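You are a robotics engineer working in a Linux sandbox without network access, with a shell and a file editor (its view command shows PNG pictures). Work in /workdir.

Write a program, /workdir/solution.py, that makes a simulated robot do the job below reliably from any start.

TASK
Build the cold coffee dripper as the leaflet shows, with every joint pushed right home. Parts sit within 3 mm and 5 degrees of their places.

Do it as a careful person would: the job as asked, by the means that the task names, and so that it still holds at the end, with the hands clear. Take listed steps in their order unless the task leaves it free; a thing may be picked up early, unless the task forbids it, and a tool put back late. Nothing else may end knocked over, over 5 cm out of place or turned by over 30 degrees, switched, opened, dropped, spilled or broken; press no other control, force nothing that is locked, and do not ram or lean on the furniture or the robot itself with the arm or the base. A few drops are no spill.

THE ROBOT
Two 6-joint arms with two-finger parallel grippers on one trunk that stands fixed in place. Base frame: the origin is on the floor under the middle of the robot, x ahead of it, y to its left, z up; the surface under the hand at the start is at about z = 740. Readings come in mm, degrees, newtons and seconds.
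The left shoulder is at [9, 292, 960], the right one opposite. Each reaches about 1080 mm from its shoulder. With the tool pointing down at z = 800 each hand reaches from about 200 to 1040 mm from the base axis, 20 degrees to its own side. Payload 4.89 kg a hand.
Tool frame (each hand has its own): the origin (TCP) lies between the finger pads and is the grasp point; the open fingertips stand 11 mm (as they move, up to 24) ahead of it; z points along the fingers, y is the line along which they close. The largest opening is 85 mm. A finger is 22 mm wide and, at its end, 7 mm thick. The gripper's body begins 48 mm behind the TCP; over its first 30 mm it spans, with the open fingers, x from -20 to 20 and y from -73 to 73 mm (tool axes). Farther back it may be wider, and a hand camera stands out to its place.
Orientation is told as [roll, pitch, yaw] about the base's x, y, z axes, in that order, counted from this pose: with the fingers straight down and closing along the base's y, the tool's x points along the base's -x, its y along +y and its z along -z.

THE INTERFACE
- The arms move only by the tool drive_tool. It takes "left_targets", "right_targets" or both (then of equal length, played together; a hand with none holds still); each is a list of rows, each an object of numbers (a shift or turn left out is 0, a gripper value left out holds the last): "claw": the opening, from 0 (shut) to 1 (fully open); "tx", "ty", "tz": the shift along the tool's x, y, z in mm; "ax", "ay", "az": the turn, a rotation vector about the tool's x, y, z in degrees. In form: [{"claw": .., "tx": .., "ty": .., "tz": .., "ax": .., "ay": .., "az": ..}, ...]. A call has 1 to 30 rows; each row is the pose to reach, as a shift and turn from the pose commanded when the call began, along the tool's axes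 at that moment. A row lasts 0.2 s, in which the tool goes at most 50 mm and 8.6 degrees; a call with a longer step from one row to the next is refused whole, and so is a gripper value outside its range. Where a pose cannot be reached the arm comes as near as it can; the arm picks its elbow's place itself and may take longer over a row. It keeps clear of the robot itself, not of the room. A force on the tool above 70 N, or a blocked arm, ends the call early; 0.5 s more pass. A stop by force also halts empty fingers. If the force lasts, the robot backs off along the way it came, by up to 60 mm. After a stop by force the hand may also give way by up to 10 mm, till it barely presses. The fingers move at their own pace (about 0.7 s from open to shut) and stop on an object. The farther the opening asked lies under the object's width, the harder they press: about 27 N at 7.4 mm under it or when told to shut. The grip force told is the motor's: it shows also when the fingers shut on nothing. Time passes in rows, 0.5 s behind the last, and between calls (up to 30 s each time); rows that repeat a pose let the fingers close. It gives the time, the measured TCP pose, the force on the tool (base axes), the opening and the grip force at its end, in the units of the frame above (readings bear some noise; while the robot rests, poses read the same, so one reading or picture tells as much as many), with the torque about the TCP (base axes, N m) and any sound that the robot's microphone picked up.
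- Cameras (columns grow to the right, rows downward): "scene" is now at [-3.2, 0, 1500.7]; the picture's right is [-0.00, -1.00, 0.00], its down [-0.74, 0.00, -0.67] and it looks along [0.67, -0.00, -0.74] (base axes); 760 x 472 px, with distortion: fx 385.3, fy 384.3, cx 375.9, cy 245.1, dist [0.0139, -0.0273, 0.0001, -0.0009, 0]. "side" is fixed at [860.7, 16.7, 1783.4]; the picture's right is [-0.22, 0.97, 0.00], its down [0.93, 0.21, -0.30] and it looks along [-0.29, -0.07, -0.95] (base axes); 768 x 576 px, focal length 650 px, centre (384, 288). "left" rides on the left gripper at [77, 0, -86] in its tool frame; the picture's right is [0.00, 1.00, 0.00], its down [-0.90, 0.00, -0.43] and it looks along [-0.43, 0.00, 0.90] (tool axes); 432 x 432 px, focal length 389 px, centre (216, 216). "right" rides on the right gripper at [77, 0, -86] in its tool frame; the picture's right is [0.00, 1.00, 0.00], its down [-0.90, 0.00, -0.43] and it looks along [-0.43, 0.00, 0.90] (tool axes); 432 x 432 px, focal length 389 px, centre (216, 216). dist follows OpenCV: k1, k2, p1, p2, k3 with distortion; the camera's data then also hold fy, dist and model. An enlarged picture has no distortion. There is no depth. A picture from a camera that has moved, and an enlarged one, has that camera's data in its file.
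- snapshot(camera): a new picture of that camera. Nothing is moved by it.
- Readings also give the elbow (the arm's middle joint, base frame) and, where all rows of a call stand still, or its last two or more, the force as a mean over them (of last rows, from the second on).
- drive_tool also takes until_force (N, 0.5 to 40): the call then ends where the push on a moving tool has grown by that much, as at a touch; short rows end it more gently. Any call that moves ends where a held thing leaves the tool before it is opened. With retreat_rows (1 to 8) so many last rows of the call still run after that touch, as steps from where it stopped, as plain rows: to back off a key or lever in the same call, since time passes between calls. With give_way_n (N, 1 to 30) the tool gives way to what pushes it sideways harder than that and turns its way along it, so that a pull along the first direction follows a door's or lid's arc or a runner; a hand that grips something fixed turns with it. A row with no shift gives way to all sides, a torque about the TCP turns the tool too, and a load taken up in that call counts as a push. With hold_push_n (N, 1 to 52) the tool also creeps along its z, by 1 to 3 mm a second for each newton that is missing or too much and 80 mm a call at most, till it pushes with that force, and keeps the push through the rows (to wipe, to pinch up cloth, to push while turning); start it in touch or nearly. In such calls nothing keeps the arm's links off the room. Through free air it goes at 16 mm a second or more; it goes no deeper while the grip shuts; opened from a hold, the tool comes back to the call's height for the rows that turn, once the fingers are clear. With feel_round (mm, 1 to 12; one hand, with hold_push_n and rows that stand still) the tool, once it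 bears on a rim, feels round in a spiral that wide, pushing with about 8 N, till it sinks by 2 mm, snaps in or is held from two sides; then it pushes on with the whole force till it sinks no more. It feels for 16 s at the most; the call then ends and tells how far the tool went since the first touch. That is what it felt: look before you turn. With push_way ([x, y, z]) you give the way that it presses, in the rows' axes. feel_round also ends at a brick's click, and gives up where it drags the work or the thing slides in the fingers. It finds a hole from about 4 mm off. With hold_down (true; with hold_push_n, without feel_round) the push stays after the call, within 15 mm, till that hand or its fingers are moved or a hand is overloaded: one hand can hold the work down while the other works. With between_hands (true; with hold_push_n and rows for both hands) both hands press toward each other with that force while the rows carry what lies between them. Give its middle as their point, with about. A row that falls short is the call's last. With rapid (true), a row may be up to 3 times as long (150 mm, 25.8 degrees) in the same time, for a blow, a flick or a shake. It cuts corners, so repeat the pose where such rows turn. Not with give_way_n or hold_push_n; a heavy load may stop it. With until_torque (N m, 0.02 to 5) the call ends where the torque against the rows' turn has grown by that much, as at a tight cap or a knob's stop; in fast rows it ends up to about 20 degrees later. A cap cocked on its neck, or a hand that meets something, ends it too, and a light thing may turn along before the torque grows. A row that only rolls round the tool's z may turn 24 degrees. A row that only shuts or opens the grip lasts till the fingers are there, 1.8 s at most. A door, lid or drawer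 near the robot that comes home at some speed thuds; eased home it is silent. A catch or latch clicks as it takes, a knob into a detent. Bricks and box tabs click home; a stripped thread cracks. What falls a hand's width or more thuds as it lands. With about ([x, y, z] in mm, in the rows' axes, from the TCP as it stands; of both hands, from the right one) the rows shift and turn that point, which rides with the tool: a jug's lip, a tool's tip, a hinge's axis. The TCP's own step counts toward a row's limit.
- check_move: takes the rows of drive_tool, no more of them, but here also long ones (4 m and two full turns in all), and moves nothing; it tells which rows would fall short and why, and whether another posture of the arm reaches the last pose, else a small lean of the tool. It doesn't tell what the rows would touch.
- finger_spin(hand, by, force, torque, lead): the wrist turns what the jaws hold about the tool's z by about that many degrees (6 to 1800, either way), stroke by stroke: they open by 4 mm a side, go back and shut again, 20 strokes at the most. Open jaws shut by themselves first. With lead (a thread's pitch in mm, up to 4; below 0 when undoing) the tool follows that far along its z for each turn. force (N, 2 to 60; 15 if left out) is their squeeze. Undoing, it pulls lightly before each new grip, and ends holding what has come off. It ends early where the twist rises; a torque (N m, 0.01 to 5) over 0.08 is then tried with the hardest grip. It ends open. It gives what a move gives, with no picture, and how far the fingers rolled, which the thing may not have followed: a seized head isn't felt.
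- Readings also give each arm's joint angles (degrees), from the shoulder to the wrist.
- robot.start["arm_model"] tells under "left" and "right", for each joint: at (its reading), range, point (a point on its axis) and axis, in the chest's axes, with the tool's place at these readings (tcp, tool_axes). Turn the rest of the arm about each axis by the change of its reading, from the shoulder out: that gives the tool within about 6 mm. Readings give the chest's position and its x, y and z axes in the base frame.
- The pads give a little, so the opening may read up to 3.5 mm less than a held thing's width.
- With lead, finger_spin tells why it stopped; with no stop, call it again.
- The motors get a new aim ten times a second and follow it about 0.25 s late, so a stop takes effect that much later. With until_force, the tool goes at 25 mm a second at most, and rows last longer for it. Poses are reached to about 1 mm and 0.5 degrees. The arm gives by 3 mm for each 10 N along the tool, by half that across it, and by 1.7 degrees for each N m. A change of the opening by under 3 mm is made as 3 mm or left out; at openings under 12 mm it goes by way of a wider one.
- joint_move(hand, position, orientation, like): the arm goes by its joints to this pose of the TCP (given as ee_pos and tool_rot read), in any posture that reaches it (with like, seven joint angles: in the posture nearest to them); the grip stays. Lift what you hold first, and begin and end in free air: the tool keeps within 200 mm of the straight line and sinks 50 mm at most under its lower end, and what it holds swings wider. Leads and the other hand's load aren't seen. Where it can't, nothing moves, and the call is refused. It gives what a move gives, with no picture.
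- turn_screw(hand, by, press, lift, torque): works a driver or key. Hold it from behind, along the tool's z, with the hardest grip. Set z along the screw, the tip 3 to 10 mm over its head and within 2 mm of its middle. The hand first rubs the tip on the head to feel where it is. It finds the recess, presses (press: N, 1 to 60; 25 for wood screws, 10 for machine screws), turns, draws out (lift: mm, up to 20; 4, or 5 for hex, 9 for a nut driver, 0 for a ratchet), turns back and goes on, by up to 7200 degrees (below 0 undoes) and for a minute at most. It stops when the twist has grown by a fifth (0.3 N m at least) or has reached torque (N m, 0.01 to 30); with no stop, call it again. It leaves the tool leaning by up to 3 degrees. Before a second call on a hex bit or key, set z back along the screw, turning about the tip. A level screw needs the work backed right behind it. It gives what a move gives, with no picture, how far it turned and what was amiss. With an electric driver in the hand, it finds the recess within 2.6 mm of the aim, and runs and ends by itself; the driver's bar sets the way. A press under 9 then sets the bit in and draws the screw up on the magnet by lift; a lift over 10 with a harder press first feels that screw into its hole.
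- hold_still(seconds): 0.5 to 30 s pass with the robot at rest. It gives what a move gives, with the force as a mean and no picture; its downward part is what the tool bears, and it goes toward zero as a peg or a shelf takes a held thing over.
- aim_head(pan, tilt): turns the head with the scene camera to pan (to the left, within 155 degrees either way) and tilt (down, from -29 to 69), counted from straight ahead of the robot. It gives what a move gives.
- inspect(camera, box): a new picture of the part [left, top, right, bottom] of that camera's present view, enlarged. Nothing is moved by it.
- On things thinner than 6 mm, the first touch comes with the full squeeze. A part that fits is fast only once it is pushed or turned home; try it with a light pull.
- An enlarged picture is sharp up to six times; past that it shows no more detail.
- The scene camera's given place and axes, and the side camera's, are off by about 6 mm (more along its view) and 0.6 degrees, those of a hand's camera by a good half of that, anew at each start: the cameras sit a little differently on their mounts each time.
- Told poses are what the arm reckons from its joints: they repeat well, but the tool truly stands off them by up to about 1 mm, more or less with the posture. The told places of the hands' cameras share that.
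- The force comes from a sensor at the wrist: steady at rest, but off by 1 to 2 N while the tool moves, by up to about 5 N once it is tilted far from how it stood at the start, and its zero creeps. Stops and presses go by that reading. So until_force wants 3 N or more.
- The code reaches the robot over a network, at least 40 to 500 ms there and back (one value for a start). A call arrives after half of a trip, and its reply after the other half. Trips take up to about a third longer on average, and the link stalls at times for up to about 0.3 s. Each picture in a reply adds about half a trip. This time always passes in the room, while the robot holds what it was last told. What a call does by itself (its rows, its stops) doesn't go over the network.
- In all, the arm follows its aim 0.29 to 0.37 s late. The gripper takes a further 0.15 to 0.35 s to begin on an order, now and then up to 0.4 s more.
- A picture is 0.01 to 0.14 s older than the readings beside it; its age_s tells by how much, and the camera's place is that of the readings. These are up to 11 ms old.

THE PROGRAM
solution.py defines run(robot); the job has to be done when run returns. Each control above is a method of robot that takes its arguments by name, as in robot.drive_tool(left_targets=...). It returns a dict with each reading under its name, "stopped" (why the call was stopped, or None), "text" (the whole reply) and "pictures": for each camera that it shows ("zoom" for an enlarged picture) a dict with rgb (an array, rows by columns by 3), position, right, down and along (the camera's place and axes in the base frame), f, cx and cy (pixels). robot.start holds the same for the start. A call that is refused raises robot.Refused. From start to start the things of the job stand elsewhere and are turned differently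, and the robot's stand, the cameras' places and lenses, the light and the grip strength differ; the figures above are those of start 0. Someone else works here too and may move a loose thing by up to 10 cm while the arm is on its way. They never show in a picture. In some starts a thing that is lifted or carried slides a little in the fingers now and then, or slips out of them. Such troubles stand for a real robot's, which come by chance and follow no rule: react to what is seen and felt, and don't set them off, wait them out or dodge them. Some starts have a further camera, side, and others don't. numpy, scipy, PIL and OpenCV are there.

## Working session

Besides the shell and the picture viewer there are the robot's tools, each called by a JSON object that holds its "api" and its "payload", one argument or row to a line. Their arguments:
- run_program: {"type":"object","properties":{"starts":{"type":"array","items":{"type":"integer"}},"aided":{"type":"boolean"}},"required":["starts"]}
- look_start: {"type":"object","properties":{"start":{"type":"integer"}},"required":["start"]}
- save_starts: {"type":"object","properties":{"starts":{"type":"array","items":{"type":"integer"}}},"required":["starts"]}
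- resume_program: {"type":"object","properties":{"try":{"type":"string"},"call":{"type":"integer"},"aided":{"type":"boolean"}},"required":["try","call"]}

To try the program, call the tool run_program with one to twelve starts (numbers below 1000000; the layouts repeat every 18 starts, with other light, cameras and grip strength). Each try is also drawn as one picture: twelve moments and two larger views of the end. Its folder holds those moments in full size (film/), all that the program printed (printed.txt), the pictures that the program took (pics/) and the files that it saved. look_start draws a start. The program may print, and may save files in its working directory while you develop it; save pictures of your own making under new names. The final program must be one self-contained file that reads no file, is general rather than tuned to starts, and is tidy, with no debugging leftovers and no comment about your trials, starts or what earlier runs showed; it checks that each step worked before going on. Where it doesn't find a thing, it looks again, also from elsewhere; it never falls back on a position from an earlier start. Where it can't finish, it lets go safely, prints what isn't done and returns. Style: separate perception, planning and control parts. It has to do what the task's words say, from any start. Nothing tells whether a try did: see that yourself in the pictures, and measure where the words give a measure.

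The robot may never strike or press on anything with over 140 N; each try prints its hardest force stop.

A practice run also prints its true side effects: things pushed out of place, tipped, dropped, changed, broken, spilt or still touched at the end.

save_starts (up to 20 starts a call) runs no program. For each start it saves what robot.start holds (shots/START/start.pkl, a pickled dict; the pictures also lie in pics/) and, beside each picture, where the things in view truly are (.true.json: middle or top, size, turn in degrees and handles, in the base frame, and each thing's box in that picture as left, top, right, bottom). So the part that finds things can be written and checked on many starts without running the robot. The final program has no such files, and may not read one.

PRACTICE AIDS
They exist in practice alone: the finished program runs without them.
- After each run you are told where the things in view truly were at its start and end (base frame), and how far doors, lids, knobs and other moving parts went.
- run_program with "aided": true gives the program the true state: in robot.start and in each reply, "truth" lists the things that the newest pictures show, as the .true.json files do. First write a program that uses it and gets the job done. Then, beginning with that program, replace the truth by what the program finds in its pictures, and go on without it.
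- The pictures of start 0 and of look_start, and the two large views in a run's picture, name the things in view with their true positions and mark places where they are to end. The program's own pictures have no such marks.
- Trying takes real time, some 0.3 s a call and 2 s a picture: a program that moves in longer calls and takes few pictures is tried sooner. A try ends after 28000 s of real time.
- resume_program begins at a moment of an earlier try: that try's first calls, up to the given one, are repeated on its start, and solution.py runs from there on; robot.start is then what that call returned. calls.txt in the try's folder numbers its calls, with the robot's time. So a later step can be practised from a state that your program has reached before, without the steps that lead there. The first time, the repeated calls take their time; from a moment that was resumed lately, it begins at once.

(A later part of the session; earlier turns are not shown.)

```bash
cd /workdir && cat src/d_scene.py
```

```text
def set_down(shape, attitudes, places, ground, rises=(0,)):
    """Trials with the shape's middle over each place, in each attitude, and by each rise above the ground."""
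    tiles = np.unique(places // 120, axis=0, return_inverse=True)[1].ravel()
    for attitude in attitudes:
        start = attitude @ shift(*-shape.middle)
        hull = apply(start, shape.hull)
        low = hull[hull[:, 2] < hull[:, 2].min() + 23]
        shifts = np.c_[places, (ground(places[:, None] + low[:, :2]) - low[:, 2]).max(axis=1)]
        for tile in np.unique(tiles):
            yield start, np.vstack([shifts[tiles == tile] + rise * UP for rise in rises])


def nearby(shape, guess, reach, angle):
    """Trials that are shifted from the guess by up to `reach`, and turned about each axis by the angle."""
    steps, angles = np.linspace(-reach, reach, 9), (-angle, 0, angle)
    return [(guess @ shift(*shape.middle) @ turn(*turns) @ shift(*-shape.middle), grid(steps, steps, steps[2:-2]))
            for turns in grid(angles, angles, (0,) if shape.is_round else angles)]


def usual_attitudes(shape):
    return [np.eye(4)] if shape.is_round else [turn(z=yaw) @ lying(shape) for yaw in range(0, 180, 5)]


def all_attitudes(shape):
    if shape.is_round:
        return [turn(z=yaw) @ turn(y=tilt) for tilt in range(0, 181, 15)
                for yaw in np.linspace(0, 360, 1 + int(0.6 * shape.radius * np.sin(np.radians(tilt))), endpoint=False)]
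    poises = [turn(x=pitch) @ turn(y=roll) @ lying(shape) for pitch in (-28, -14, 0, 14, 28) for roll in range(0, 180, 30)]
    return [turn(z=yaw) @ poise for yaw in range(0, 180, 10) for poise in poises + [np.eye(4)]]


@dataclass
class Search:
    """How to seek a part: in which attitudes and how far above the ground, at how many places that are
    a step apart, with what tolerance for its edges, and which support is enough."""
    attitudes: callable
    rises: tuple
    count: int
    step: float
    tolerance: float
    enough: float


QUICK = Search(usual_attitudes, (0,), 5000, 4, 3, 0.6)
THOROUGH = Search(all_attitudes, (0, 9, 18), 400, 8, 4.5, 0.45)


class Scene:
    """What is known of the things on the table."""

    def __init__(self):
        self.parts = new_kit()
        self.base = self.parts["base"]
        self.base.mounted = True
        self.table = Body(TABLE, shift(600, 0, TABLE_Z - TABLE.height))
        self.board, self.leaflet, self.fixtures = Body(BOARD), Body(LEAFLET), []

    def lay_out(self, board_pose):
        """Place the board with its fixtures, and expect the uprights in their holders."""
        self.board.pose = board_pose
        self.table.pose[2, 3] = board_pose[2, 3] - TABLE.height
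        self.fixtures = [Body(shape, board_pose @ place) for shape, place in FIXTURES]
        for shape, places in HOLDERS.items():
            for part, place in zip((part for part in self.loose if part.shape is shape), places):
                part.pose = board_pose @ place @ shift(z=1.5)

    def put_base(self, base_pose):
        """Place the base, and expect the board round it."""
        self.base.pose = base_pose
        self.lay_out(base_pose @ inverse(BASE_ON_BOARD))

    @property
    def tower(self):
        return [part for part in self.parts.values() if part.mounted]

    @property
    def loose(self):
        return [part for part in self.parts.values() if not part.mounted]

    def move_tower(self, move):
        for part in self.tower:
            part.pose = move @ part.pose

    def carriers(self, part):
        return [self.parts[name] for name in part.rests_on]

    def seat_of(self, part):
        """Where the part belongs, going by how the tops of its carriers stand."""
        offsets = [apply(carrier.pose - self.base.pose @ carrier.seat, (0, 0, carrier.shape.height))
                   for carrier in self.carriers(part)]
        return shift(*np.mean(offsets, axis=0)) @ self.base.pose @ part.seat

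    def misfit(self, part):
        """How far a part stands beside its seat and above it, and by what angle it is turned."""
        off = untwist(inverse(self.seat_of(part)) @ part.pose)
        angle = angle_between(part.pose[:3, 2], UP) if part.shape.is_round else np.linalg.norm(off[3:])
        return np.hypot(*off[:2]), off[2], angle

    def things(self, but=None):
        """The known bodies that stand on the ground."""
        bodies = [*self.parts.values(), *self.fixtures, self.leaflet]
        return [body for body in bodies if body.pose is not None and body is not but]

    def grounds(self):
        return [body for body in (self.table, self.board) if body.pose is not None]

    def bodies(self, but=None):
        return self.things(but) + self.grounds()

    def ground(self, places):
        """The height of the table, the board or the tower's topmost plate at places (x, y)."""
        heights = np.full(places.shape[:-1], self.board.pose[2, 3])
        for body in (self.board, *(part for part in self.tower if isinstance(part.shape, Plate))):
            over = (np.abs((places - body.pose[:2, 3]) @ body.pose[:2, :2]) < body.shape.half[:2]).all(axis=-1)
            heights[over] = body.pose[2, 3] + body.shape.height
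        return heights

    def resting(self, shape, attitude, place):
        """The pose of a shape that rests in that attitude with its middle over the place."""
        start, shifts = next(set_down(shape, [attitude], place[None], self.ground))
        return shift(*shifts[0]) @ start

    def settled(self, shape, measured):
        """A measured pose, raised if it would reach a little into the ground."""
        hull = apply(measured, shape.hull)
        depths = self.ground(hull[:, :2]) - hull[:, 2]
        return shift(z=depths[depths < 2].max(initial=0)) @ measured

    def free_places(self, part):
        """The roomiest place (x, y) on either half of the board."""
        places = self.places_round(self.board.middle, 105, 330)[::3]
        points = np.c_[places, self.ground(places)]
        room = np.min([body.distance(points) for body in self.things(but=part)]
                      + [self.base.distance(points) - 50], axis=0)
        left = places[:, 1] > self.board.middle[1]
        return [places[half][np.argmax(room[half])] for half in (left, ~left)]

    def zones(self, scale):
        """The corners of patches that together cover the board and its surroundings."""
        return [apply(self.board.pose, grid((x - 130, x + 130), (y - 180, y + 180), (0, 70)) * (scale, scale, 1))
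                for x, y in ((-115, 340), (115, 340), (115, 0), (-115, 0), (-115, -340), (115, -340))]

    def find_base(self, views, places, yaws):
        height = TABLE_Z + BOARD.height
        trials = set_down(BASE, [turn(z=yaw) for yaw in yaws], places, lambda at: np.full(at.shape[:-1], height))
        maps = edge_maps(views, (*places.mean(axis=0), height), 4)
        return best_fit(BASE, likely_poses(BASE, trials, maps, 4, 8), views, (8, 8, 4, FIXED, FIXED, 3))

    def find_board(self, views):
        """The board's Fit with its fixtures, wherever on it the base has been put."""
        shifts = grid(np.arange(-120, 121, 4), np.arange(-120, 121, 4), (0,))
        trials = [(shift(*self.board.pose[:3, 3]) @ turn(z=yaw), shifts) for yaw in np.arange(-12, 12.1, 0.75)]
        guesses = likely_poses(BOARD, trials, edge_maps(views, self.board.middle, 4), 4, 10)
        fits = [fit([Body(BOARD, guess), *(Body(shape, guess @ place) for shape, place in FIXTURES)], views,
                    (5, 5, FIXED, FIXED, FIXED, 1), reach=5) for guess in (self.board.pose, *guesses)]
        return max(fits, key=lambda found: found.support)

    def find_leaflet(self, views):
        frame = self.board.pose
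        shifts = grid(np.arange(160, 330, 6), np.arange(-220, 220, 6), (0,)) @ frame[:3, :3].T
        trials = [(frame @ turn(z=yaw) @ LEAFLET_LEAN, shifts) for yaw in range(-24, 25, 2)]
        maps = edge_maps(views, apply(frame, (300, 0, 130)), 6)
        return best_fit(LEAFLET, likely_poses(LEAFLET, trials, maps, 4, 10), views, (8, 8, 2, 0.5, 1, 2))

    def places_round(self, middle, half_x, half_y):
        """A fine grid of places (x, y), along the board's axes."""
        offsets = grid(np.arange(-half_x, half_x + 1, 4), np.arange(-half_y, half_y + 1, 4))
        return middle[:2] + offsets @ self.board.pose[:2, :2].T

    def is_possible(self, part, where):
        """Whether the part would be over the table, and in the way of nothing, at that pose."""
        core = apply(where, part.shape.middle + part.shape.half * grid(*[(-0.6, 0, 0.6)] * 3))
        inside = np.any([body.distance(core) < 0 for body in self.bodies(but=part) if body not in self.fixtures], axis=0)
        place = (core.mean(axis=0) - self.board.middle)[:2]
        return inside.mean() < 0.25 and (TABLE_TOP[0] < place).all() and (place < TABLE_TOP[1]).all()

    def busy_places(self, part, maps, places, count):
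        """So many of the places that are free for the part, round which the views show the most unexplained edges."""
        points = np.c_[places, self.ground(places) + 20]
        clutter, in_sight = np.sum([edge_map.clutter(points, 35 * edge_map.view.scale_at(points.mean(axis=0)))
                                    * edge_map.view.frames(points)[None] for edge_map in maps], axis=0)
        merit = clutter / (in_sight + 0.5)
        for body in self.things(but=part):
            merit[body.distance(points) < -5] = 0
        for mirage in part.mirages:
            merit[np.linalg.norm(places - mirage[:2], axis=1) < 30] = 0
        return places[np.argsort(-merit)[:count]]

    def search(self, part, views, area, how):
        """The best Fit of a part within an area, which is given by two corners (x, y)."""
        shape, others, middle = part.shape, self.things(but=part), (*area.mean(axis=0), TABLE_Z + 30)
        coarse, fine = (edge_maps(views, middle, tolerance, [*others, self.board]) for tolerance in (how.tolerance, 2))
        places = self.busy_places(part, coarse, grid(*(np.arange(*ends, how.step) for ends in area.T)), how.count)
        trials = set_down(shape, how.attitudes(shape), places, self.ground, how.rises)
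        guesses = likely_poses(shape, trials, coarse, 10, 2 * how.step)
        if how is THOROUGH:
            guesses = [better for guess in guesses for better in likely_poses(shape, nearby(shape, guess, 8, 6), fine, 1, 0)]
        return best_fit(shape, guesses, views, (4, 4, 3, 6, 6, 6), others,
                        allowed=lambda found: self.is_possible(part, found.pose))

    def find(self, views):
        """Bring the loose parts' poses up to date; those that the views do not show get none."""
        for part in self.loose:
            if part.pose is not None:
                found = fit([part], views, (3, 3, 2, 3, 3, 3), self.things(but=part))
                note("find", "check", part, found)  #DBG
                part.pose = found.pose if found.support > 0.55 else None
        area = self.board.middle[:2] + TABLE_TOP
        for how in (QUICK, THOROUGH):
            fits, sought = {}, [part for part in self.loose if part.pose is None]
            while sought:
                fits.update({part: self.search(part, views, area, how) for part in sought if part not in fits})
                best = max(sought, key=lambda part: fits[part].support)
                note("find", how.attitudes.__name__, best, fits[best])  #DBG
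                if fits[best].support < how.enough:
                    break
                best.pose = fits[best].pose
                sought.remove(best)
                fits = {part: found for part, found in fits.items()
                        if found.pose is None or self.is_possible(part, found.pose)}

    def refine(self, part, views, guess):
        """The best Fit of a part that is within a centimetre of the guessed pose."""
        shape, others, spread = part.shape, self.things(but=part), (3, 3, 2, 4, 4, 4)
        guesses = likely_poses(shape, nearby(shape, guess, 10, 5), edge_maps(views, guess[:3, 3], 1.5), 5, 2)
        found = best_fit(shape, [guess, *guesses], views, spread, others)
        return best_fit(shape, [found.pose @ each for each in LOOKALIKES.get(shape, [np.eye(4)])], views, spread, others)

    def refine_held(self, held, view):
        """The Fit of a held Body, which may have slid or swung between the finger pads."""
        tool = view.tool
        shifts = grid(np.arange(-20, 21, 2), (0,), np.arange(-12, 41, 2)) @ tool[:3, :3].T
        trials = [(tool @ turn(y=angle) @ inverse(tool) @ held.pose, shifts) for angle in range(-30, 31, 3)]
        guesses = likely_poses(held.shape, trials, edge_maps([view], held.middle, 1.5), 8, 2)
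        slid = best_fit(held.shape, [held.pose, *guesses], [view], (2, 0.4, 1, 0.4, 2, 0.4), frame=tool)
        fast = fit([held], [view], (0.3, 0.3, 0.15, 0.2, 0.3, 0.2), reach=2, frame=tool)
        note("slide", slid, fast)  #DBG
        return slid if slid.support > fast.support + 0.04 else fast

    def align_tower(self, part, views, others=()):
        """Move the tower to where the views show the parts that take this one; gives their support."""
        bodies = self.carriers(part)
        if bodies[0].shape is TANK:
            bodies += self.carriers(bodies[0])
        slack = (1.5, 1.5, 1.0 if len(views) > 1 else 0.2, FIXED, FIXED, FIXED if bodies[0].shape.is_round else 0.3)
        found = fit(bodies, views, slack, [*(body for body in self.tower if body not in bodies), *others])
        note("align", part, found)  #DBG
        if found.support > 0.4:
            self.move_tower(found.move)
        return found.support
```

```bash
cd /workdir && cat src/e_planning.py
```

```text
# ======================================================================================
# Planning
# ======================================================================================

STANDOFF = 75.0  # how far before a part the open fingers line up
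RELEASE_PLAY = 14.0  # how much wider than a part they open to let it go
HEADROOM = 60.0  # hands and loads keep clear of anything this high, known or not
SLIDE_ROOM = 20.0


@dataclass
class Posture:
    """How an arm stands at a stack of tool poses. Strain is 0 at ease and 1 at the limit of its reach."""
    strain: np.ndarray
    roll: np.ndarray
    links: np.ndarray


class Arm:
    """The kinematics of one arm, with the elbow up."""

    UPPER, FORE, OFFSET, WRIST, TOOL = 425.0, 392.0, 134.0, 100.0, 242.0
    LINK_RADII = np.array([58, 58, 58, 52, 50, 50, 55])

    def __init__(self, side, start):
        chest = pose(start["chest position"], np.array(start["chest axes"]).T)
        self.foot = apply(chest, start["arm_model"][side]["point"][0])
        self.sign = 1 if side == "left" else -1
        self.rest = shift(*self.foot + (360, self.sign * 180, 120)) @ turn(z=self.sign * 30) @ POINTING_DOWN

    def _frame(self, places, axes):
        """The wrist's centre, the way ahead of the arm, its left, and the wrist's middle axis."""
        centre = places - self.TOOL * axes
        x, y = (centre - self.foot)[:, :2].T
        heading = np.arctan2(y, x) + self.sign * np.arcsin(np.minimum(self.OFFSET / np.hypot(x, y), 1))
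        ahead = np.c_[np.cos(heading), np.sin(heading), np.zeros_like(heading)]
        left = np.cross(UP, ahead)
        return centre, ahead, left, unit(np.cross(axes, left))

    def posture(self, tools):
        tools = np.reshape(tools, (-1, 4, 4))
        axes = tools[:, :3, 2]
        centre, ahead, left, middle = self._frame(tools[:, :3, 3], axes)
        knee = centre - self.WRIST * middle
        wrist = knee + self.sign * self.OFFSET * left
        out, up = np.sum((wrist - self.foot) * ahead, axis=1), wrist[:, 2] - self.foot[2]
        span = np.hypot(out, up)
        bend = np.arccos(np.clip((span ** 2 - self.UPPER ** 2 - self.FORE ** 2) / (2 * self.UPPER * self.FORE), -1, 1))
        lift = np.arctan2(up, out) + np.arctan2(self.FORE * np.sin(bend), self.UPPER + self.FORE * np.cos(bend))
        elbow = self.foot + self.UPPER * (np.cos(lift)[:, None] * ahead + np.sin(lift)[:, None] * UP)
        roll = np.degrees(np.arctan2(-np.sum(middle * tools[:, :3, 1], axis=1),
                                     -np.sum(middle * tools[:, :3, 0], axis=1)))
        near_trunk = (self.foot[0] + 280 - centre[:, 0]) / 70
        strain = np.max([np.zeros_like(span), (span - 730) / 80, (330 - span) / 120, (np.abs(roll) - 130) / 40,
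                         (np.abs(angle_between(axes, left) - 90) - 35) / 30, near_trunk], axis=0)
        forearm = [wrist + share * (elbow - wrist) for share in (0, 0.2, 0.4, 0.6, 0.8)]
        return Posture(strain, roll, np.stack([centre, knee, *forearm], axis=1))

    def line(self, start, goal, step, step_angle):
        """Poses on the straight way to the goal; the wrist rolls the way round that it can."""
        rolls = self.posture([start, goal]).roll
        tilt = angle_between(start[:3, 2], goal[:3, 2])
        count = max(1, int(np.ceil(np.linalg.norm(goal[:3, 3] - start[:3, 3]) / step)))
        count = max(count, int(np.ceil(np.hypot(tilt, rolls[1] - rolls[0]) / step_angle)))
        while True:
            share = np.linspace(0, 1, count + 1)[:, None]
            places = start[:3, 3] + share * (goal[:3, 3] - start[:3, 3])
            axes = unit(start[:3, 2] + share * (goal[:3, 2] - start[:3, 2]))
            middle, roll = self._frame(places, axes)[3], np.radians(rolls[0] + share * (rolls[1] - rolls[0]))
            x = -np.cos(roll) * middle - np.sin(roll) * np.cross(middle, axes)
            poses = np.tile(np.eye(4), (count + 1, 1, 1))
            poses[:, :3] = np.stack([x, np.cross(axes, x), axes, places], axis=2)
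            turns = Rotation.from_matrix(poses[:, :3, :3])
            if np.degrees((turns[:-1].inv() * turns[1:]).magnitude().max()) <= step_angle or count > 400:
                return poses[1:]
            count += 1 + count // 5


def gripper_spheres(opening):
    """Rows of (x, y, z, radius) in the tool's frame that enclose the gripper and its camera."""
    inner, tip = opening / 2, fingertip(opening)
    finger = np.vstack([grid((-10, 0, 10), (inner + 1, inner + 6), (tip - 1,), (1,)),
                        grid((-7.5, 0, 7.5), (inner + 3.5,), tip - np.array([6, 14, 22, 30]), (3.5,)),
                        grid((0,), (inner + 9,), tip - np.array([14, 24, 34]), (9,)),
                        grid((-8, 8), (inner + 17,), (tip - 48,), (13,)),
                        grid((0,), (15, 35, 54), (-68,), (20,))])
    body = [(0, 0, -95, 48), (0, 0, -135, 50), (0, 0, -185, 50), (82, 0, -97, 34), (50, 0, -105, 30)]
    return np.vstack([finger, finger * (1, -1, 1, 1), body])


def load_spheres(load):
    """The same for a held Body, whose pose is given in the tool's frame, with room for it to slide."""
    points = np.vstack([apply(shift(z=slide) @ load.pose, load.shape.hull) for slide in (0, SLIDE_ROOM)])
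    return np.c_[points, np.zeros(len(points))]


def clearance(arm, tools, spheres, bodies):
    """For each tool pose, how far the hand's spheres and the arm's links stay from the bodies."""
    tools = np.reshape(tools, (-1, 4, 4))
    centres = np.einsum("nij,kj->nki", tools[:, :3, :3], spheres[:, :3]) + tools[:, None, :3, 3]
    centres = np.concatenate([centres, arm.posture(tools).links], axis=1)
    radii = np.broadcast_to(np.r_[spheres[:, 3], arm.LINK_RADII], centres.shape[:2])
    gaps = np.full(radii.shape, 50.0)
    for body in bodies:
        near = np.linalg.norm(centres - body.middle, axis=-1) - radii - body.shape.radius < 50
        gaps[near] = np.minimum(gaps[near], body.distance(centres[near]) - radii[near])
    return gaps.min(axis=1)


def plan_route(arm, start, goal, spheres, bodies):
    """Poses that lead to the goal: up, across at the lowest height that is clear, and down."""
    at_start, at_goal = clearance(arm, [start, goal], spheres, bodies)
    limit = max(1.0, arm.posture([start, goal]).strain.max() + 0.02)
    clutter = Body(TABLE, shift(600, 0, TABLE_Z + BOARD.height + HEADROOM - TABLE.height))

    def lifted(tool, height, draw_in):
        inward = draw_in * unit((arm.foot - tool[:3, 3]) * (1, 1, 0))
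        return shift(*inward[:2], max(height - tool[2, 3], 0)) @ tool

    def is_clear(a, b, margin, more=()):
        poses = np.vstack([[a], arm.line(a, b, 12, 6)])
        return (arm.posture(poses).strain.max() < limit
                and clearance(arm, poses, spheres, [*bodies, *more]).min() >= margin)

    for margin, slack in ((22, 2), (10, 7)):
        for draw_in in (0, 60, 150):
            for height in np.arange(min(start[2, 3], goal[2, 3]), 1300, 25):
                up, over = lifted(start, height, draw_in), lifted(goal, height, draw_in)
                if (is_clear(up, over, margin, [clutter]) and is_clear(start, up, min(margin, at_start) - slack)
                        and is_clear(over, goal, min(margin, at_goal) - slack)):
                    return [up, over, goal]
    raise Trouble("there is no clear way for the hand")


def aiming(target, distance, yaw, lean):
    """The tool's pose that has the target in the middle of its camera's picture, at that distance."""
    attitude = turn(z=yaw) @ POINTING_DOWN @ turn(y=lean)
    return shift(*target - apply(attitude @ HAND_CAMERA, (0, 0, distance))) @ attitude


def plan_viewpoints(arm, start, points, distance, bodies, blockers, count=2, slant=28):
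    """Tool poses from which the camera sees the points out of differing ways, at about that slant."""
    target = (points.min(axis=0) + points.max(axis=0)) / 2
    options = grid(distance * np.array([1, 1.2, 1.5]), np.arange(-180, 180, 20), (-25, -10, 5, 22))
    tools = np.array([aiming(target, *option) for option in options])
    posture = arm.posture(tools)
    gaps = clearance(arm, tools, gripper_spheres(FULL_OPENING), bodies)
    usable = (posture.strain < 0.9) & (gaps > 25)
    if not usable.any():
        raise Trouble("the camera cannot be brought there")
    tools, roll = tools[usable], posture.roll[usable]
    eyes = (tools @ HAND_CAMERA)[:, :3, 3]
    sample = points[::max(1, len(points) // 30)]
    hidden = np.array([1 - unhidden(sample, eye, blockers).mean() for eye in eyes])
    cost = (8 * hidden + posture.strain[usable] + 3 * options[usable, 0] / distance
            + np.abs(angle_between(eyes - target, UP) - slant) / 25)
    chosen, last = [], arm.posture(start).roll[0]
    for _ in range(count):
        best = np.argmin(cost + np.abs(roll - last) / 150)
        cost += np.maximum(40 - angle_between(eyes - target, eyes[best] - target), 0) / 8
        last = roll[best]
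        chosen.append(tools[best])
    return chosen


def equal_yaws(shape):
    """The turns about its axis after which a shape looks the same."""
    return np.arange(0, 360, 15 if shape.is_round else 180)


def equal_poses(part):
    """Poses that look the same as the part's own, to be gripped from their upper end."""
    shape, axis = part.shape, part.pose[:3, 2]
    if shape.is_round:
        level = unit(np.cross(UP, axis) + (0, 1e-6, 0))
        return [pose(part.pose[:3, 3], np.c_[np.cross(level, axis), level, axis])]
    flipped = part.pose @ shift(z=shape.height) @ turn(x=180)
    return [each for each in (part.pose, flipped) if each[2, 2] > -0.5]


def awkwardness(arm, tools, spheres, things, grounds, rise=0.0):
    """A cost for each tool pose, infinite if it cannot be reached along the tool's z or from `rise` above."""
    poses = np.stack([tools @ shift(z=-back) for back in np.linspace(0, STANDOFF, 4)] + [shift(z=rise) @ tools], axis=1)
    strain = arm.posture(poses).strain.reshape(len(tools), -1).max(axis=1)
    gap, above = (clearance(arm, poses, spheres, bodies).reshape(len(tools), -1).min(axis=1)
                  for bodies in (things, grounds))
    cost = (2 * strain ** 2 + (np.maximum(12 - gap, 0) / 5) ** 2 + np.maximum(1.5 - above, 0)
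            + (angle_between(tools[:, :3, 2], -UP) / 40) ** 2)
    return np.where((strain < 1) & (gap > 1) & (above > -0.5), cost, np.inf)


@dataclass
class Transfer:
    """How a part is to be moved from `start`: the arm, the part's width in the grip, the fingers' opening
    on the way in, the tool's pose on the part, and how far the part is turned about its axis at the goal."""
    cost: float
    arm: Arm
    width: float
    opening: float
    start: np.ndarray
    grip: np.ndarray
    goal_turn: np.ndarray


def plan_transfer(arms, part, goal, scene, options, start=None):
    """The easiest Transfer of a part to a goal pose with one of the holds in `options`, or None."""
    body = Body(part.shape, part.pose if start is None else start)
    things, grounds, yaws, transfers = scene.things(but=part), scene.grounds(), equal_yaws(part.shape), []
    for arm, hold in product(arms, options):
        grips = np.array([turn(z=yaw) @ hold.tool for yaw in yaws])
        setting = awkwardness(arm, goal @ grips, gripper_spheres(hold.width + RELEASE_PLAY), things, grounds, rise=50)
        if np.isinf(setting).all():
            continue
        for start, play in product(equal_poses(body), (27, 12, 6)):
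            tools = start @ grips
            taking = awkwardness(arm, tools, gripper_spheres(hold.width + play), things, grounds, rise=40)
            taking[clearance(arm, tools, gripper_spheres(hold.width), grounds) < -0.3] = np.inf
            for failed in part.failed_grips:
                taking += 10 * (np.abs(tools - failed) < (0.3, 0.3, 0.3, 15)).all(axis=(1, 2))
            rolling = np.abs(arm.posture(tools).roll[:, None] - arm.posture(goal @ grips).roll)
            reaching = np.linalg.norm(body.middle - arm.foot)
            costs = taking[:, None] + setting + rolling / 200 + hold.cost + 20 / play + reaching / 300
            take, put = np.unravel_index(np.argmin(costs), costs.shape)
            transfers.append(Transfer(costs[take, put], arm, hold.width, hold.width + play, start, grips[take],
                                      turn(z=yaws[put] - yaws[take])))
    return min((each for each in transfers if np.isfinite(each.cost)), key=lambda each: each.cost, default=None)


def plan_detour(arms, part, seat, scene):
    """A Transfer to a free place, and the pose there, from which the part can be taken to its seat."""
    shape, best = part.shape, (np.inf, None, None)
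    for place, (release, rest) in product(scene.free_places(part), laying_attitudes(part.shape)):
        goal, settled = (scene.resting(shape, attitude, place) for attitude in (release, rest))
        first = plan_transfer(arms, part, goal, scene, HOLDS[shape] + TURNING_HOLDS[shape])
        if first and first.cost < best[0]:
            second = plan_transfer(arms, part, seat, scene, HOLDS[shape], start=settled)
            if second and first.cost + second.cost < best[0]:
                best = (first.cost + second.cost, first, goal)
    return best[1:]


def laying_attitudes(shape):
    """Pairs of the attitude in which a part may be let go on the ground, and that in which it comes to rest."""
    upright = [(np.eye(4), np.eye(4))]
    if shape in (SPREADER, LID):
        return upright + [(turn(z=yaw) @ turn(y=tilt), np.eye(4)) for yaw in range(0, 360, 90) for tilt in (35, 65)]
    if shape.is_round:
        return upright * (shape is BEAKER) + [(turn(z=yaw) @ turn(y=90),) * 2 for yaw in range(0, 360, 60)]
    return [(turn(z=yaw) @ turn(y=roll) @ lying(shape), turn(z=yaw) @ lying(shape))
            for yaw in range(0, 360, 90) for roll in (0, 50)]


def plan_press(arms, part, base, preferred):
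    """The arm, and the poses in which its shut fingers bear on the part's places to be pressed."""
    top = pose(apply(part.pose, (0, 0, part.shape.height - part.mouth)), base.pose[:3, :3])
    tools = np.array([[top @ shift(y=y) @ turn(z=yaw) @ POINTING_DOWN @ shift(z=-fingertip(0)) for y in part.press_at]
                      for yaw in 90 + equal_yaws(part.shape)])
    costs = [[2 * posture.strain.max() + np.abs(posture.roll).max() / 300 + (arm is not preferred)
              for posture in map(arm.posture, tools)] for arm in arms]
    arm, yaw = np.unravel_index(np.argmin(costs), np.shape(costs))
    return arms[arm], tools[yaw]
```

```bash
cd /workdir && cat src/f_control.py src/g_job.py
```

```text
# ======================================================================================
# Control
# ======================================================================================

class Link:
    """The robot with its latest readings."""

    def __init__(self, robot):
        self.robot, self.state = robot, dict(robot.start)

    def call(self, control, **arguments):
        try:
            reply = getattr(self.robot, control)(**arguments)
        except self.robot.Refused as refusal:
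            raise Trouble(f"the robot refused {control}: {refusal}") from refusal
        self.state.update(reply)
        return reply

    def enlargement(self, camera, pixels, size, smallest):
        """An enlarged picture that takes in the given pixels of a camera's whole view."""
        low, high = np.clip(pixels.min(axis=0), 0, size), np.clip(pixels.max(axis=0), 0, size)
        span = size * np.clip(((high - low) / size).max(), smallest, 1)
        corner = np.clip((low + high - span) / 2, 0, size - span)
        box = [round(edge) for edge in (*corner, *corner + span)]
        return self.call("inspect", camera=camera, box=box)["pictures"]["zoom"]


def camera_pose(picture):
    axes = np.array([picture["right"], picture["down"], picture["along"]]).T
    return pose(picture["position"], Rotation.from_matrix(axes).as_matrix())


class Head:
    """The scene camera, with a correction of its told pose."""

    def __init__(self, link):
        self.link, self.correction = link, np.eye(4)
        self.whole = None

    def face(self, pan, tilt):
        self.link.call("aim_head", pan=pan, tilt=tilt)
        picture = self.link.call("snapshot", camera="scene")["pictures"]["scene"]
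        self.whole = View(picture, camera_pose(picture))

    def look(self, points):
        picture = self.link.enlargement("scene", self.whole.project(points), self.whole.size, 1 / 6)
        return View(picture, self.correction @ camera_pose(picture))


@dataclass(eq=False)
class Load(Body):
    """What a hand holds: its pose in the tool's frame, its width, and the pose that it was taken from."""
    width: float = 0.0
    origin: np.ndarray = None


class Hand:
    """One arm with its gripper and camera."""

    ROW_KEYS = ("tx", "ty", "tz", "ax", "ay", "az")
    ROWS_IN_A_CALL = 22

    def __init__(self, link, side):
        self.link, self.side = link, side
        self.arm = Arm(side, link.state)
        self.mount = HAND_CAMERA
        self.aim = self.pose
        self.lens = link.state["pictures"][side]
        self.load = None

    def reading(self, name):
        return self.link.state[f"{self.side}_{name}"]

    @property
    def pose(self):
        turned = Rotation.from_euler("xyz", self.reading("tool_rot"), degrees=True)
        return pose(self.reading("ee_pos"), turned.as_matrix()) @ POINTING_DOWN

    @property
    def opening(self):
        return float(np.clip(self.reading("width"), 0, FULL_OPENING))

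    @property
    def spheres(self):
        own = gripper_spheres(self.opening)
        return own if self.load is None else np.vstack([own, load_spheres(self.load)])

    def look(self, points=None):
        """A picture, enlarged round the points if any are given."""
        tool = self.pose
        camera = tool @ self.mount
        if points is None:
            picture = self.link.call("snapshot", camera=self.side)["pictures"][self.side]
        else:
            whole = View(self.lens, camera)
            picture = self.link.enlargement(self.side, whole.project(points), whole.size, 1 / 3)
        return View(picture, camera, tool, self.opening)

    def drive(self, poses, **options):
        """Send the poses as rows; gives the reason if the call was stopped."""
        back = inverse(self.aim)
        rows = [dict(zip(self.ROW_KEYS, map(float, untwist(back @ target)))) for target in poses]
        stopped = self.link.call("drive_tool", **{f"{self.side}_targets": rows}, **options)["stopped"]
        lag = untwist(inverse(poses[-1]) @ self.pose)
        strayed = stopped or "hold_push_n" in options or np.abs(lag).max() > 4
        self.aim = self.pose if strayed else poses[-1] @ twist(0.25 * lag)
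        if self.load is not None and ("left the tool" in str(stopped) or self.opening < self.load.width - 5):
            self.link.call("hold_still", seconds=1.5)
            note("slip", self)  #DBG
            self.load.width = self.opening
            if self.opening < 5:
                self.load = None
                raise Trouble("it slipped out of the fingers")
        return stopped

    def move(self, *goals, step=40.0, **options):
        """Go through the goals in straight lines; gives the reason if the move ended early."""
        poses = [p for a, b in zip([self.aim, *goals], goals) for p in self.arm.line(a, b, step, 7)]
        poses.append(goals[-1])
        for first in range(0, len(poses), self.ROWS_IN_A_CALL):
            stopped = self.drive(poses[first:first + self.ROWS_IN_A_CALL], **options)
            if stopped:
                return stopped
        return "the arm fell short" if np.abs(untwist(inverse(goals[-1]) @ self.pose)).max() > 5 else None

    def travel(self, goal, bodies, opening=None):
        """Go to the goal, clear of the bodies, with the fingers at that opening."""
        if opening is not None and abs(opening - self.opening) > 2:
            self.set_opening(opening)
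        stopped = self.move(*plan_route(self.arm, self.aim, goal, self.spheres, bodies))
        if stopped:
            raise Trouble(f"the {self.side} hand did not arrive ({stopped})")

    def push_down(self, force, **options):
        down = [float(share) for share in -self.aim[2, :3]]
        self.drive([self.aim] * 8, hold_push_n=float(force), push_way=down, **options)

    def lift(self, height, step=10.0):
        """Rise by that height; after a push the arm first has to unbend."""
        goal = shift(z=height) @ self.pose
        for _ in range(3):
            if self.pose[2, 3] < goal[2, 3] - 4:
                self.move(goal, step=step)

    def set_opening(self, opening):
        self.link.call("drive_tool", **{f"{self.side}_targets": [{"claw": min(opening / FULL_OPENING, 1.0)}]})

    def let_go(self):
        """Open the fingers a little and draw them back."""
        self.set_opening(self.opening + RELEASE_PLAY)
        self.load = None
        note("opened", self)  #DBG
        self.move(self.aim @ shift(z=-STANDOFF), step=15)


# ======================================================================================
# The job
# ======================================================================================

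class Builder:
    PRESS_FORCE = 48.0

    def __init__(self, robot):
        self.link = Link(robot)
        self.head = Head(self.link)
        self.hands = [Hand(self.link, side) for side in ("left", "right")]
        self.arms = [hand.arm for hand in self.hands]
        self.busy_hand = self.hands[0]
        self.scene = Scene()

    # ---- Getting about

    def park(self, hand):
        if np.abs(untwist(inverse(hand.arm.rest) @ hand.pose)).max() > 5:
            hand.travel(hand.arm.rest, self.scene.bodies())

    def take_turn(self, hand):
        """Only one hand at a time is over the work."""
        self.busy_hand = hand
        for other in self.hands:
            if other is not hand:
                self.park(other)

    def nearer_hand(self, point):
        return min(self.hands, key=lambda hand: np.linalg.norm(hand.arm.foot - point))

    def views_of(self, hand, points, distance, blockers, enlarge=True, **wishes):
        self.take_turn(hand)
        views = []
        for tool in plan_viewpoints(hand.arm, hand.aim, points, distance, self.scene.bodies(), blockers, **wishes):
            hand.travel(tool, self.scene.bodies(), FULL_OPENING)
            views.append(hand.look(points if enlarge else None))
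        return views

    # ---- Getting to know the scene

    def prepare(self):
        for hand in self.hands:
            self.park(hand)
        self.head.face(0, 50)
        self.locate_base()
        for hand in self.hands:
            self.calibrate(hand)
        self.park(self.hands[-1])
        self.calibrate_head()
        self.locate_board()
        self.locate_leaflet()
        self.scene.find(self.survey())

    def locate_base(self):
        for half_x, half_y, half_yaw in ((170, 180, 12), (280, 400, 45)):
            places = grid(np.arange(600 - half_x, 600 + half_x, 4), np.arange(-half_y, half_y, 4))
            corners = grid(600 + (half_x + 60) * np.array([-1, 1]), (-half_y - 90, half_y + 90), (TABLE_Z,))
            found = self.scene.find_base([self.head.look(corners)], places, range(-half_yaw, half_yaw + 1, 3))
            if found.support > 0.55:
                return self.scene.put_base(found.pose)
        raise Trouble("the base is nowhere to be seen")

    def calibrate(self, hand):
        """Find where the camera sits on the hand, and where the base lies, from views all round it."""
        scene, views, sign = self.scene, [], hand.arm.sign
        self.take_turn(hand)
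        for aim_y, distance, yaw, lean in ((80, 280, 0, -15), (0, 210, 30, 25), (-60, 250, 85, 0), (-80, 250, 0, 0),
                                           (80, 250, -20, 0), (60, 250, -85, 0), (0, 230, -140, 0)):
            tool = aiming(apply(scene.base.pose, (0, sign * aim_y, BASE.height)), distance, sign * yaw, lean)
            if hand.arm.posture(tool).strain[0] < 0.9:
                hand.travel(tool, scene.bodies())
                views.append(hand.look())
        yaws = untwist(scene.base.pose)[5] + np.array([-2, 0, 2])
        found = scene.find_base(views, scene.places_round(scene.base.middle, 32, 32), yaws)
        for _ in range(3):
            hand.mount, found = calibrate_hand(views, found.pose, hand.mount)
        note("calibrate", hand, found, views)  #DBG
        if found.support < 0.6:
            raise Trouble(f"the {hand.side} camera does not show the base clearly")
        scene.put_base(found.pose)

    def calibrate_head(self):
        scene = self.scene
        bodies = [scene.base, scene.board, *scene.fixtures]
        views = [self.head.look(apply(body.pose, body.shape.hull * 1.2)) for body in (scene.base, scene.board)]
        yaws = untwist(scene.base.pose)[5] + np.array([-1.5, 0, 1.5])
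        seen = scene.find_base(views, scene.places_round(scene.base.middle, 40, 40), yaws)
        move = seen.pose @ inverse(scene.base.pose)
        found = fit([Body(body.shape, move @ body.pose) for body in bodies], views, (8, 8, 8, 1, 1, 1), reach=5)
        self.head.correction = inverse(found.move @ move) @ self.head.correction

    def locate_board(self):
        scene = self.scene
        found = scene.find_board([self.head.look(scene.board.surroundings(120))])
        note("board", found)  #DBG
        if BOARD.difference(found.pose, scene.board.pose) > 10:
            scene.lay_out(found.pose)

    def relocate_tower(self):
        """Look whether someone has moved the base, and follow it if so."""
        scene, base = self.scene, self.scene.base
        self.park(self.busy_hand)
        views = [self.head.look(base.surroundings(130))]
        yaws = untwist(base.pose)[5] + np.arange(-45, 46, 3)
        found = scene.find_base(views, scene.places_round(base.middle, 120, 120), yaws)
        here = fit([base], views, (2, 2, 1, FIXED, FIXED, 1), scene.things(but=base))
        note("relocate", found, here)  #DBG
        if found.support > max(here.support + 0.2, 0.5):
            scene.move_tower(found.pose @ inverse(base.pose))

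    def locate_leaflet(self):
        scene = self.scene
        view = self.head.look(apply(scene.board.pose, grid((150, 480), (-400, 400), (0, 260))))
        scene.leaflet.pose = scene.find_leaflet([view]).pose

    def survey(self, scale=1.0, count=1, slant=10):
        """Views from all over the board, and beyond it as far as the scale says."""
        scene = self.scene
        for hand in self.hands:
            self.park(hand)
        zones = scene.zones(scale)
        views = [self.head.look(zone) for zone in zones]
        for zone in zones:
            views += self.views_of(self.nearer_hand(zone.mean(axis=0)), zone, 340, [scene.leaflet, *scene.tower],
                                   enlarge=False, count=count, slant=slant)
        note("survey", views)  #DBG
        return views

    def confirm(self, part):
        """Fix a loose part's pose from close by; False if it is not where it was thought to be."""
        scene = self.scene
        views = self.views_of(self.nearer_hand(part.middle), part.surroundings(12), 200, scene.things(but=part))
        found = scene.refine(part, views, part.pose)
        if found.support < 0.7:
            other = scene.search(part, views, part.middle[:2] + np.array([[-40], [40]]), THOROUGH)
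            if other.support > found.support:
                found = scene.refine(part, views, other.pose)
        note("measure", part, found, views)  #DBG
        if found.support < 0.55:
            part.mirages, part.pose = (*part.mirages, part.middle), None
            return False
        part.pose = scene.settled(part.shape, found.pose)
        return True

    def measure(self, part):
        """Fix a loose part's pose; if it is not where it was, look for it ever more widely."""
        part.mirages = ()
        if part.pose is not None and self.confirm(part):
            return
        for wishes in ({}, {"scale": 1.3, "count": 2, "slant": 25}):
            views = self.survey(**wishes)
            for _ in range(3):
                self.scene.find(views)
                if part.pose is None:
                    break
                if self.confirm(part):
                    return
        part.pose = self.scene.seat_of(part)
        if not self.confirm(part):
            raise Trouble("it is nowhere to be seen")

    def check_seat(self, part):
        """Look whether a part that has been let go stands in its seat; gives how far it is from home."""
        scene = self.scene
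        points = np.vstack([body.surroundings(5) for body in (part, *scene.carriers(part))])
        for slant in (45, 25):
            views = self.views_of(self.busy_hand, points, 230, [], slant=slant)
            scene.align_tower(part, views)
            found = scene.refine(part, views, part.pose)
            note("tower", part, found, views)  #DBG
            if found.support > 0.5:
                part.pose = found.pose
                beside, above, angle = scene.misfit(part)
                if beside < 3 and angle < 6:
                    return above
        part.mounted = False
        raise Trouble("it does not stand in its seat")

    # ---- Handling a part

    def take(self, part, plan):
        """Grip a part as planned and lift it; gives the hand."""
        scene, hand = self.scene, self.hands[self.arms.index(plan.arm)]
        note("plan", part, plan)  #DBG
        part.pose = plan.start
        self.take_turn(hand)
        hand.travel(part.pose @ plan.grip @ shift(z=-STANDOFF), scene.bodies(), plan.opening)
        view = hand.look(part.surroundings(10))
        found = fit([part], [view], (1, 1, 0.2, 0.3, 0.3, 0.5), scene.things(but=part))
        note("recheck", part, found, [view])  #DBG
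        if found.support < 0.4:
            raise Trouble("it has been moved")
        part.pose = scene.settled(part.shape, found.pose)
        tool = part.pose @ plan.grip
        stopped = hand.move(tool @ shift(z=-50), step=10) or hand.move(tool, step=5, until_force=5)
        if not stopped:
            hand.set_opening(0)
            note("gripped", part, hand)  #DBG
        if stopped or abs(hand.opening - plan.width + 0.5) > 3.5:
            part.failed_grips += (tool,)
            hand.set_opening(plan.opening)
            hand.move(tool @ shift(z=-STANDOFF), step=15)
            raise Trouble("the fingers did not get to it" if stopped else "the fingers missed it")
        centred = inverse(hand.pose) @ part.pose
        centred = shift(y=-(centred @ plan.grip)[1, 3]) @ centred
        hand.load, part.pose = Load(part.shape, centred, hand.opening, part.pose), None
        hand.lift(35, step=8)
        return hand

    def measure_load(self, hand, part):
        """Look how the part lies in the fingers; gives the view and how far it has slid."""
        view = hand.look()
        held = Body(part.shape, view.tool @ hand.load.pose)
        found = self.scene.refine_held(held, view)
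        note("held", part, hand, found, [view])  #DBG
        if found.support < 0.4:
            return view, np.inf
        hand.load.pose = inverse(view.tool) @ found.pose
        return view, part.shape.difference(found.pose, held.pose)

    def lay_down(self, hand, part, goal):
        """Put the held part down loose, in that pose."""
        hand.travel(shift(z=45) @ goal @ inverse(hand.load.pose), self.scene.bodies())
        self.measure_load(hand, part)
        tool = goal @ inverse(hand.load.pose)
        if not hand.move(shift(z=35) @ tool, step=4, until_force=4):
            hand.move(shift(z=-5) @ tool, step=4, until_force=4)
        part.pose = hand.pose @ hand.load.pose
        hand.let_go()

    def line_up(self, hand, part, goal_turn):
        """Bring the held part over its seat and measure both; gives the tool's pose with the part home."""
        scene, seat_sought = self.scene, False

        def home():
            return scene.seat_of(part) @ goal_turn @ inverse(hand.load.pose)

        for _ in range(4):
            hand.travel(shift(z=part.entry + 38) @ home(), scene.bodies())
            view, slide = self.measure_load(hand, part)
            if slide < 3:
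                held = Body(part.shape, view.tool @ hand.load.pose)
                if scene.align_tower(part, [view], [held]) > 0.4 or seat_sought:
                    return home()
                self.relocate_tower()
                seat_sought = True
        raise Trouble("it cannot be made out in the fingers")

    def set_in(self, hand, part, goal_turn):
        """Lead the held part into its seat, push as hard as the grip allows, and let go."""
        for _ in range(3):
            home = self.line_up(hand, part, goal_turn)
            hand.move(shift(z=part.entry + 14) @ home, step=8)
            note("hover", part, hand, home)  #DBG
            hand.move(shift(z=-3) @ home, step=2, until_force=6)
            note("touch", part, hand, home)  #DBG
            force = 0.6 * hand.reading("finger_force")
            for feel in ({}, {"feel_round": 4}):
                hand.push_down(force, **feel)
                note("push", part, hand, home)  #DBG
                height = hand.pose[2, 3] - home[2, 3]
                if height < max(part.entry - 3, 6):
                    part.pose, part.mounted = shift(z=max(height, 0)) @ self.scene.seat_of(part), True
                    return hand.let_go()
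            hand.lift(20)
        raise Trouble("it does not go into its seat")

    def mount(self, part):
        """Fetch a part and set it in; one that lies badly is first laid down elsewhere."""
        scene = self.scene
        for _ in range(3):
            self.measure(part)
            seat = scene.seat_of(part)
            plan = plan_transfer(self.arms, part, seat, scene, HOLDS[part.shape])
            if plan:
                return self.set_in(self.take(part, plan), part, plan.goal_turn)
            plan, goal = plan_detour(self.arms, part, seat, scene)
            if not plan:
                break
            self.lay_down(self.take(part, plan), part, goal @ plan.goal_turn)
        raise Trouble("it cannot be gripped where it lies")

    def press(self, part):
        """Press a part down with the shut fingers."""
        arm, tools = plan_press(self.arms, part, self.scene.base, self.busy_hand.arm)
        hand = self.hands[self.arms.index(arm)]
        self.take_turn(hand)
        for tool in tools:
            hand.travel(shift(z=part.mouth + 25) @ tool, self.scene.bodies(), 0)
            early = hand.move(shift(z=10) @ tool, step=5, until_force=6)
            touched = not early and hand.move(shift(z=-12) @ tool, step=3, until_force=6)
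            note("felt", part, hand, tool)  #DBG
            if touched:
                hand.push_down(self.PRESS_FORCE)
                note("pressed", part, hand, tool)  #DBG
            hand.lift(part.mouth + 30)
            if not touched:
                raise Trouble("the fingers did not find its top where it was seen")

    def press_home(self, part):
        self.check_seat(part)
        for tolerance in (1.2, 1.8, 2.6):
            self.press(part)
            if self.check_seat(part) < tolerance:
                return
        raise Trouble("it does not go right home")

    def put_back(self, part):
        """Return a part that is still in a hand to where it was taken from."""
        for hand in self.hands:
            if hand.load is not None:
                self.lay_down(hand, part, hand.load.origin)

    def install(self, part):
        self.put_back(part)
        if not part.mounted:
            self.mount(part)
        self.press_home(part)

    # ---- The whole job

    def inspect_dripper(self):
        """The names of the parts that are seen out of their places in the finished dripper."""
        scene = self.scene
        points = np.vstack([part.surroundings(5) for part in scene.tower])
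        views = self.views_of(self.busy_hand, points, 360, [], count=3, slant=52)
        scene.move_tower(fit([scene.base], views, (2, 2, 1, FIXED, FIXED, 0.5), scene.things(but=scene.base)).move)
        astray = []
        for part in scene.tower[1:]:
            found = fit([part], views, (2, 2, 1, 1, 1, 1), scene.things(but=part))
            off = np.linalg.norm(apply(found.pose - scene.base.pose @ part.seat, part.shape.middle))
            note("final", part, found, off, views if part.name == "lid" else None)  #DBG
            if found.support < 0.3 or off > 3 or angle_between(found.pose[:3, 2], UP) > 5:
                astray.append(part.name)
        return astray

    def build(self):
        undone = self.scene.loose
        try:
            persist("the survey", self.prepare, attempts=3)
            while undone:
                persist(f"the {undone[0].name}", lambda: self.install(undone[0]), attempts=10)
                undone.pop(0)
            astray = self.inspect_dripper()
            print(f"Built, but seen out of place: {', '.join(astray)}." if astray else "The dripper is built.")
        except Trouble as trouble:
            print(f"Stopped: {trouble}. Not done: {', '.join(part.name for part in undone) or 'the last look'}.")
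        for hand in self.hands:
            try:
                if hand.load is not None:
                    self.lay_down(hand, undone[0], hand.load.origin)
                self.park(hand)
            except Trouble as trouble:
                print(f"The {hand.side} hand could not be cleared: {trouble}.")


def persist(name, step, attempts):
    """Do a step, beginning it anew whenever it goes wrong."""
    for _ in range(attempts):
        try:
            return step()
        except Trouble as trouble:
            print(f"Trouble with {name}: {trouble}.")
    raise Trouble(f"gave up on {name}")


def run(robot):
    Builder(robot).build()
```

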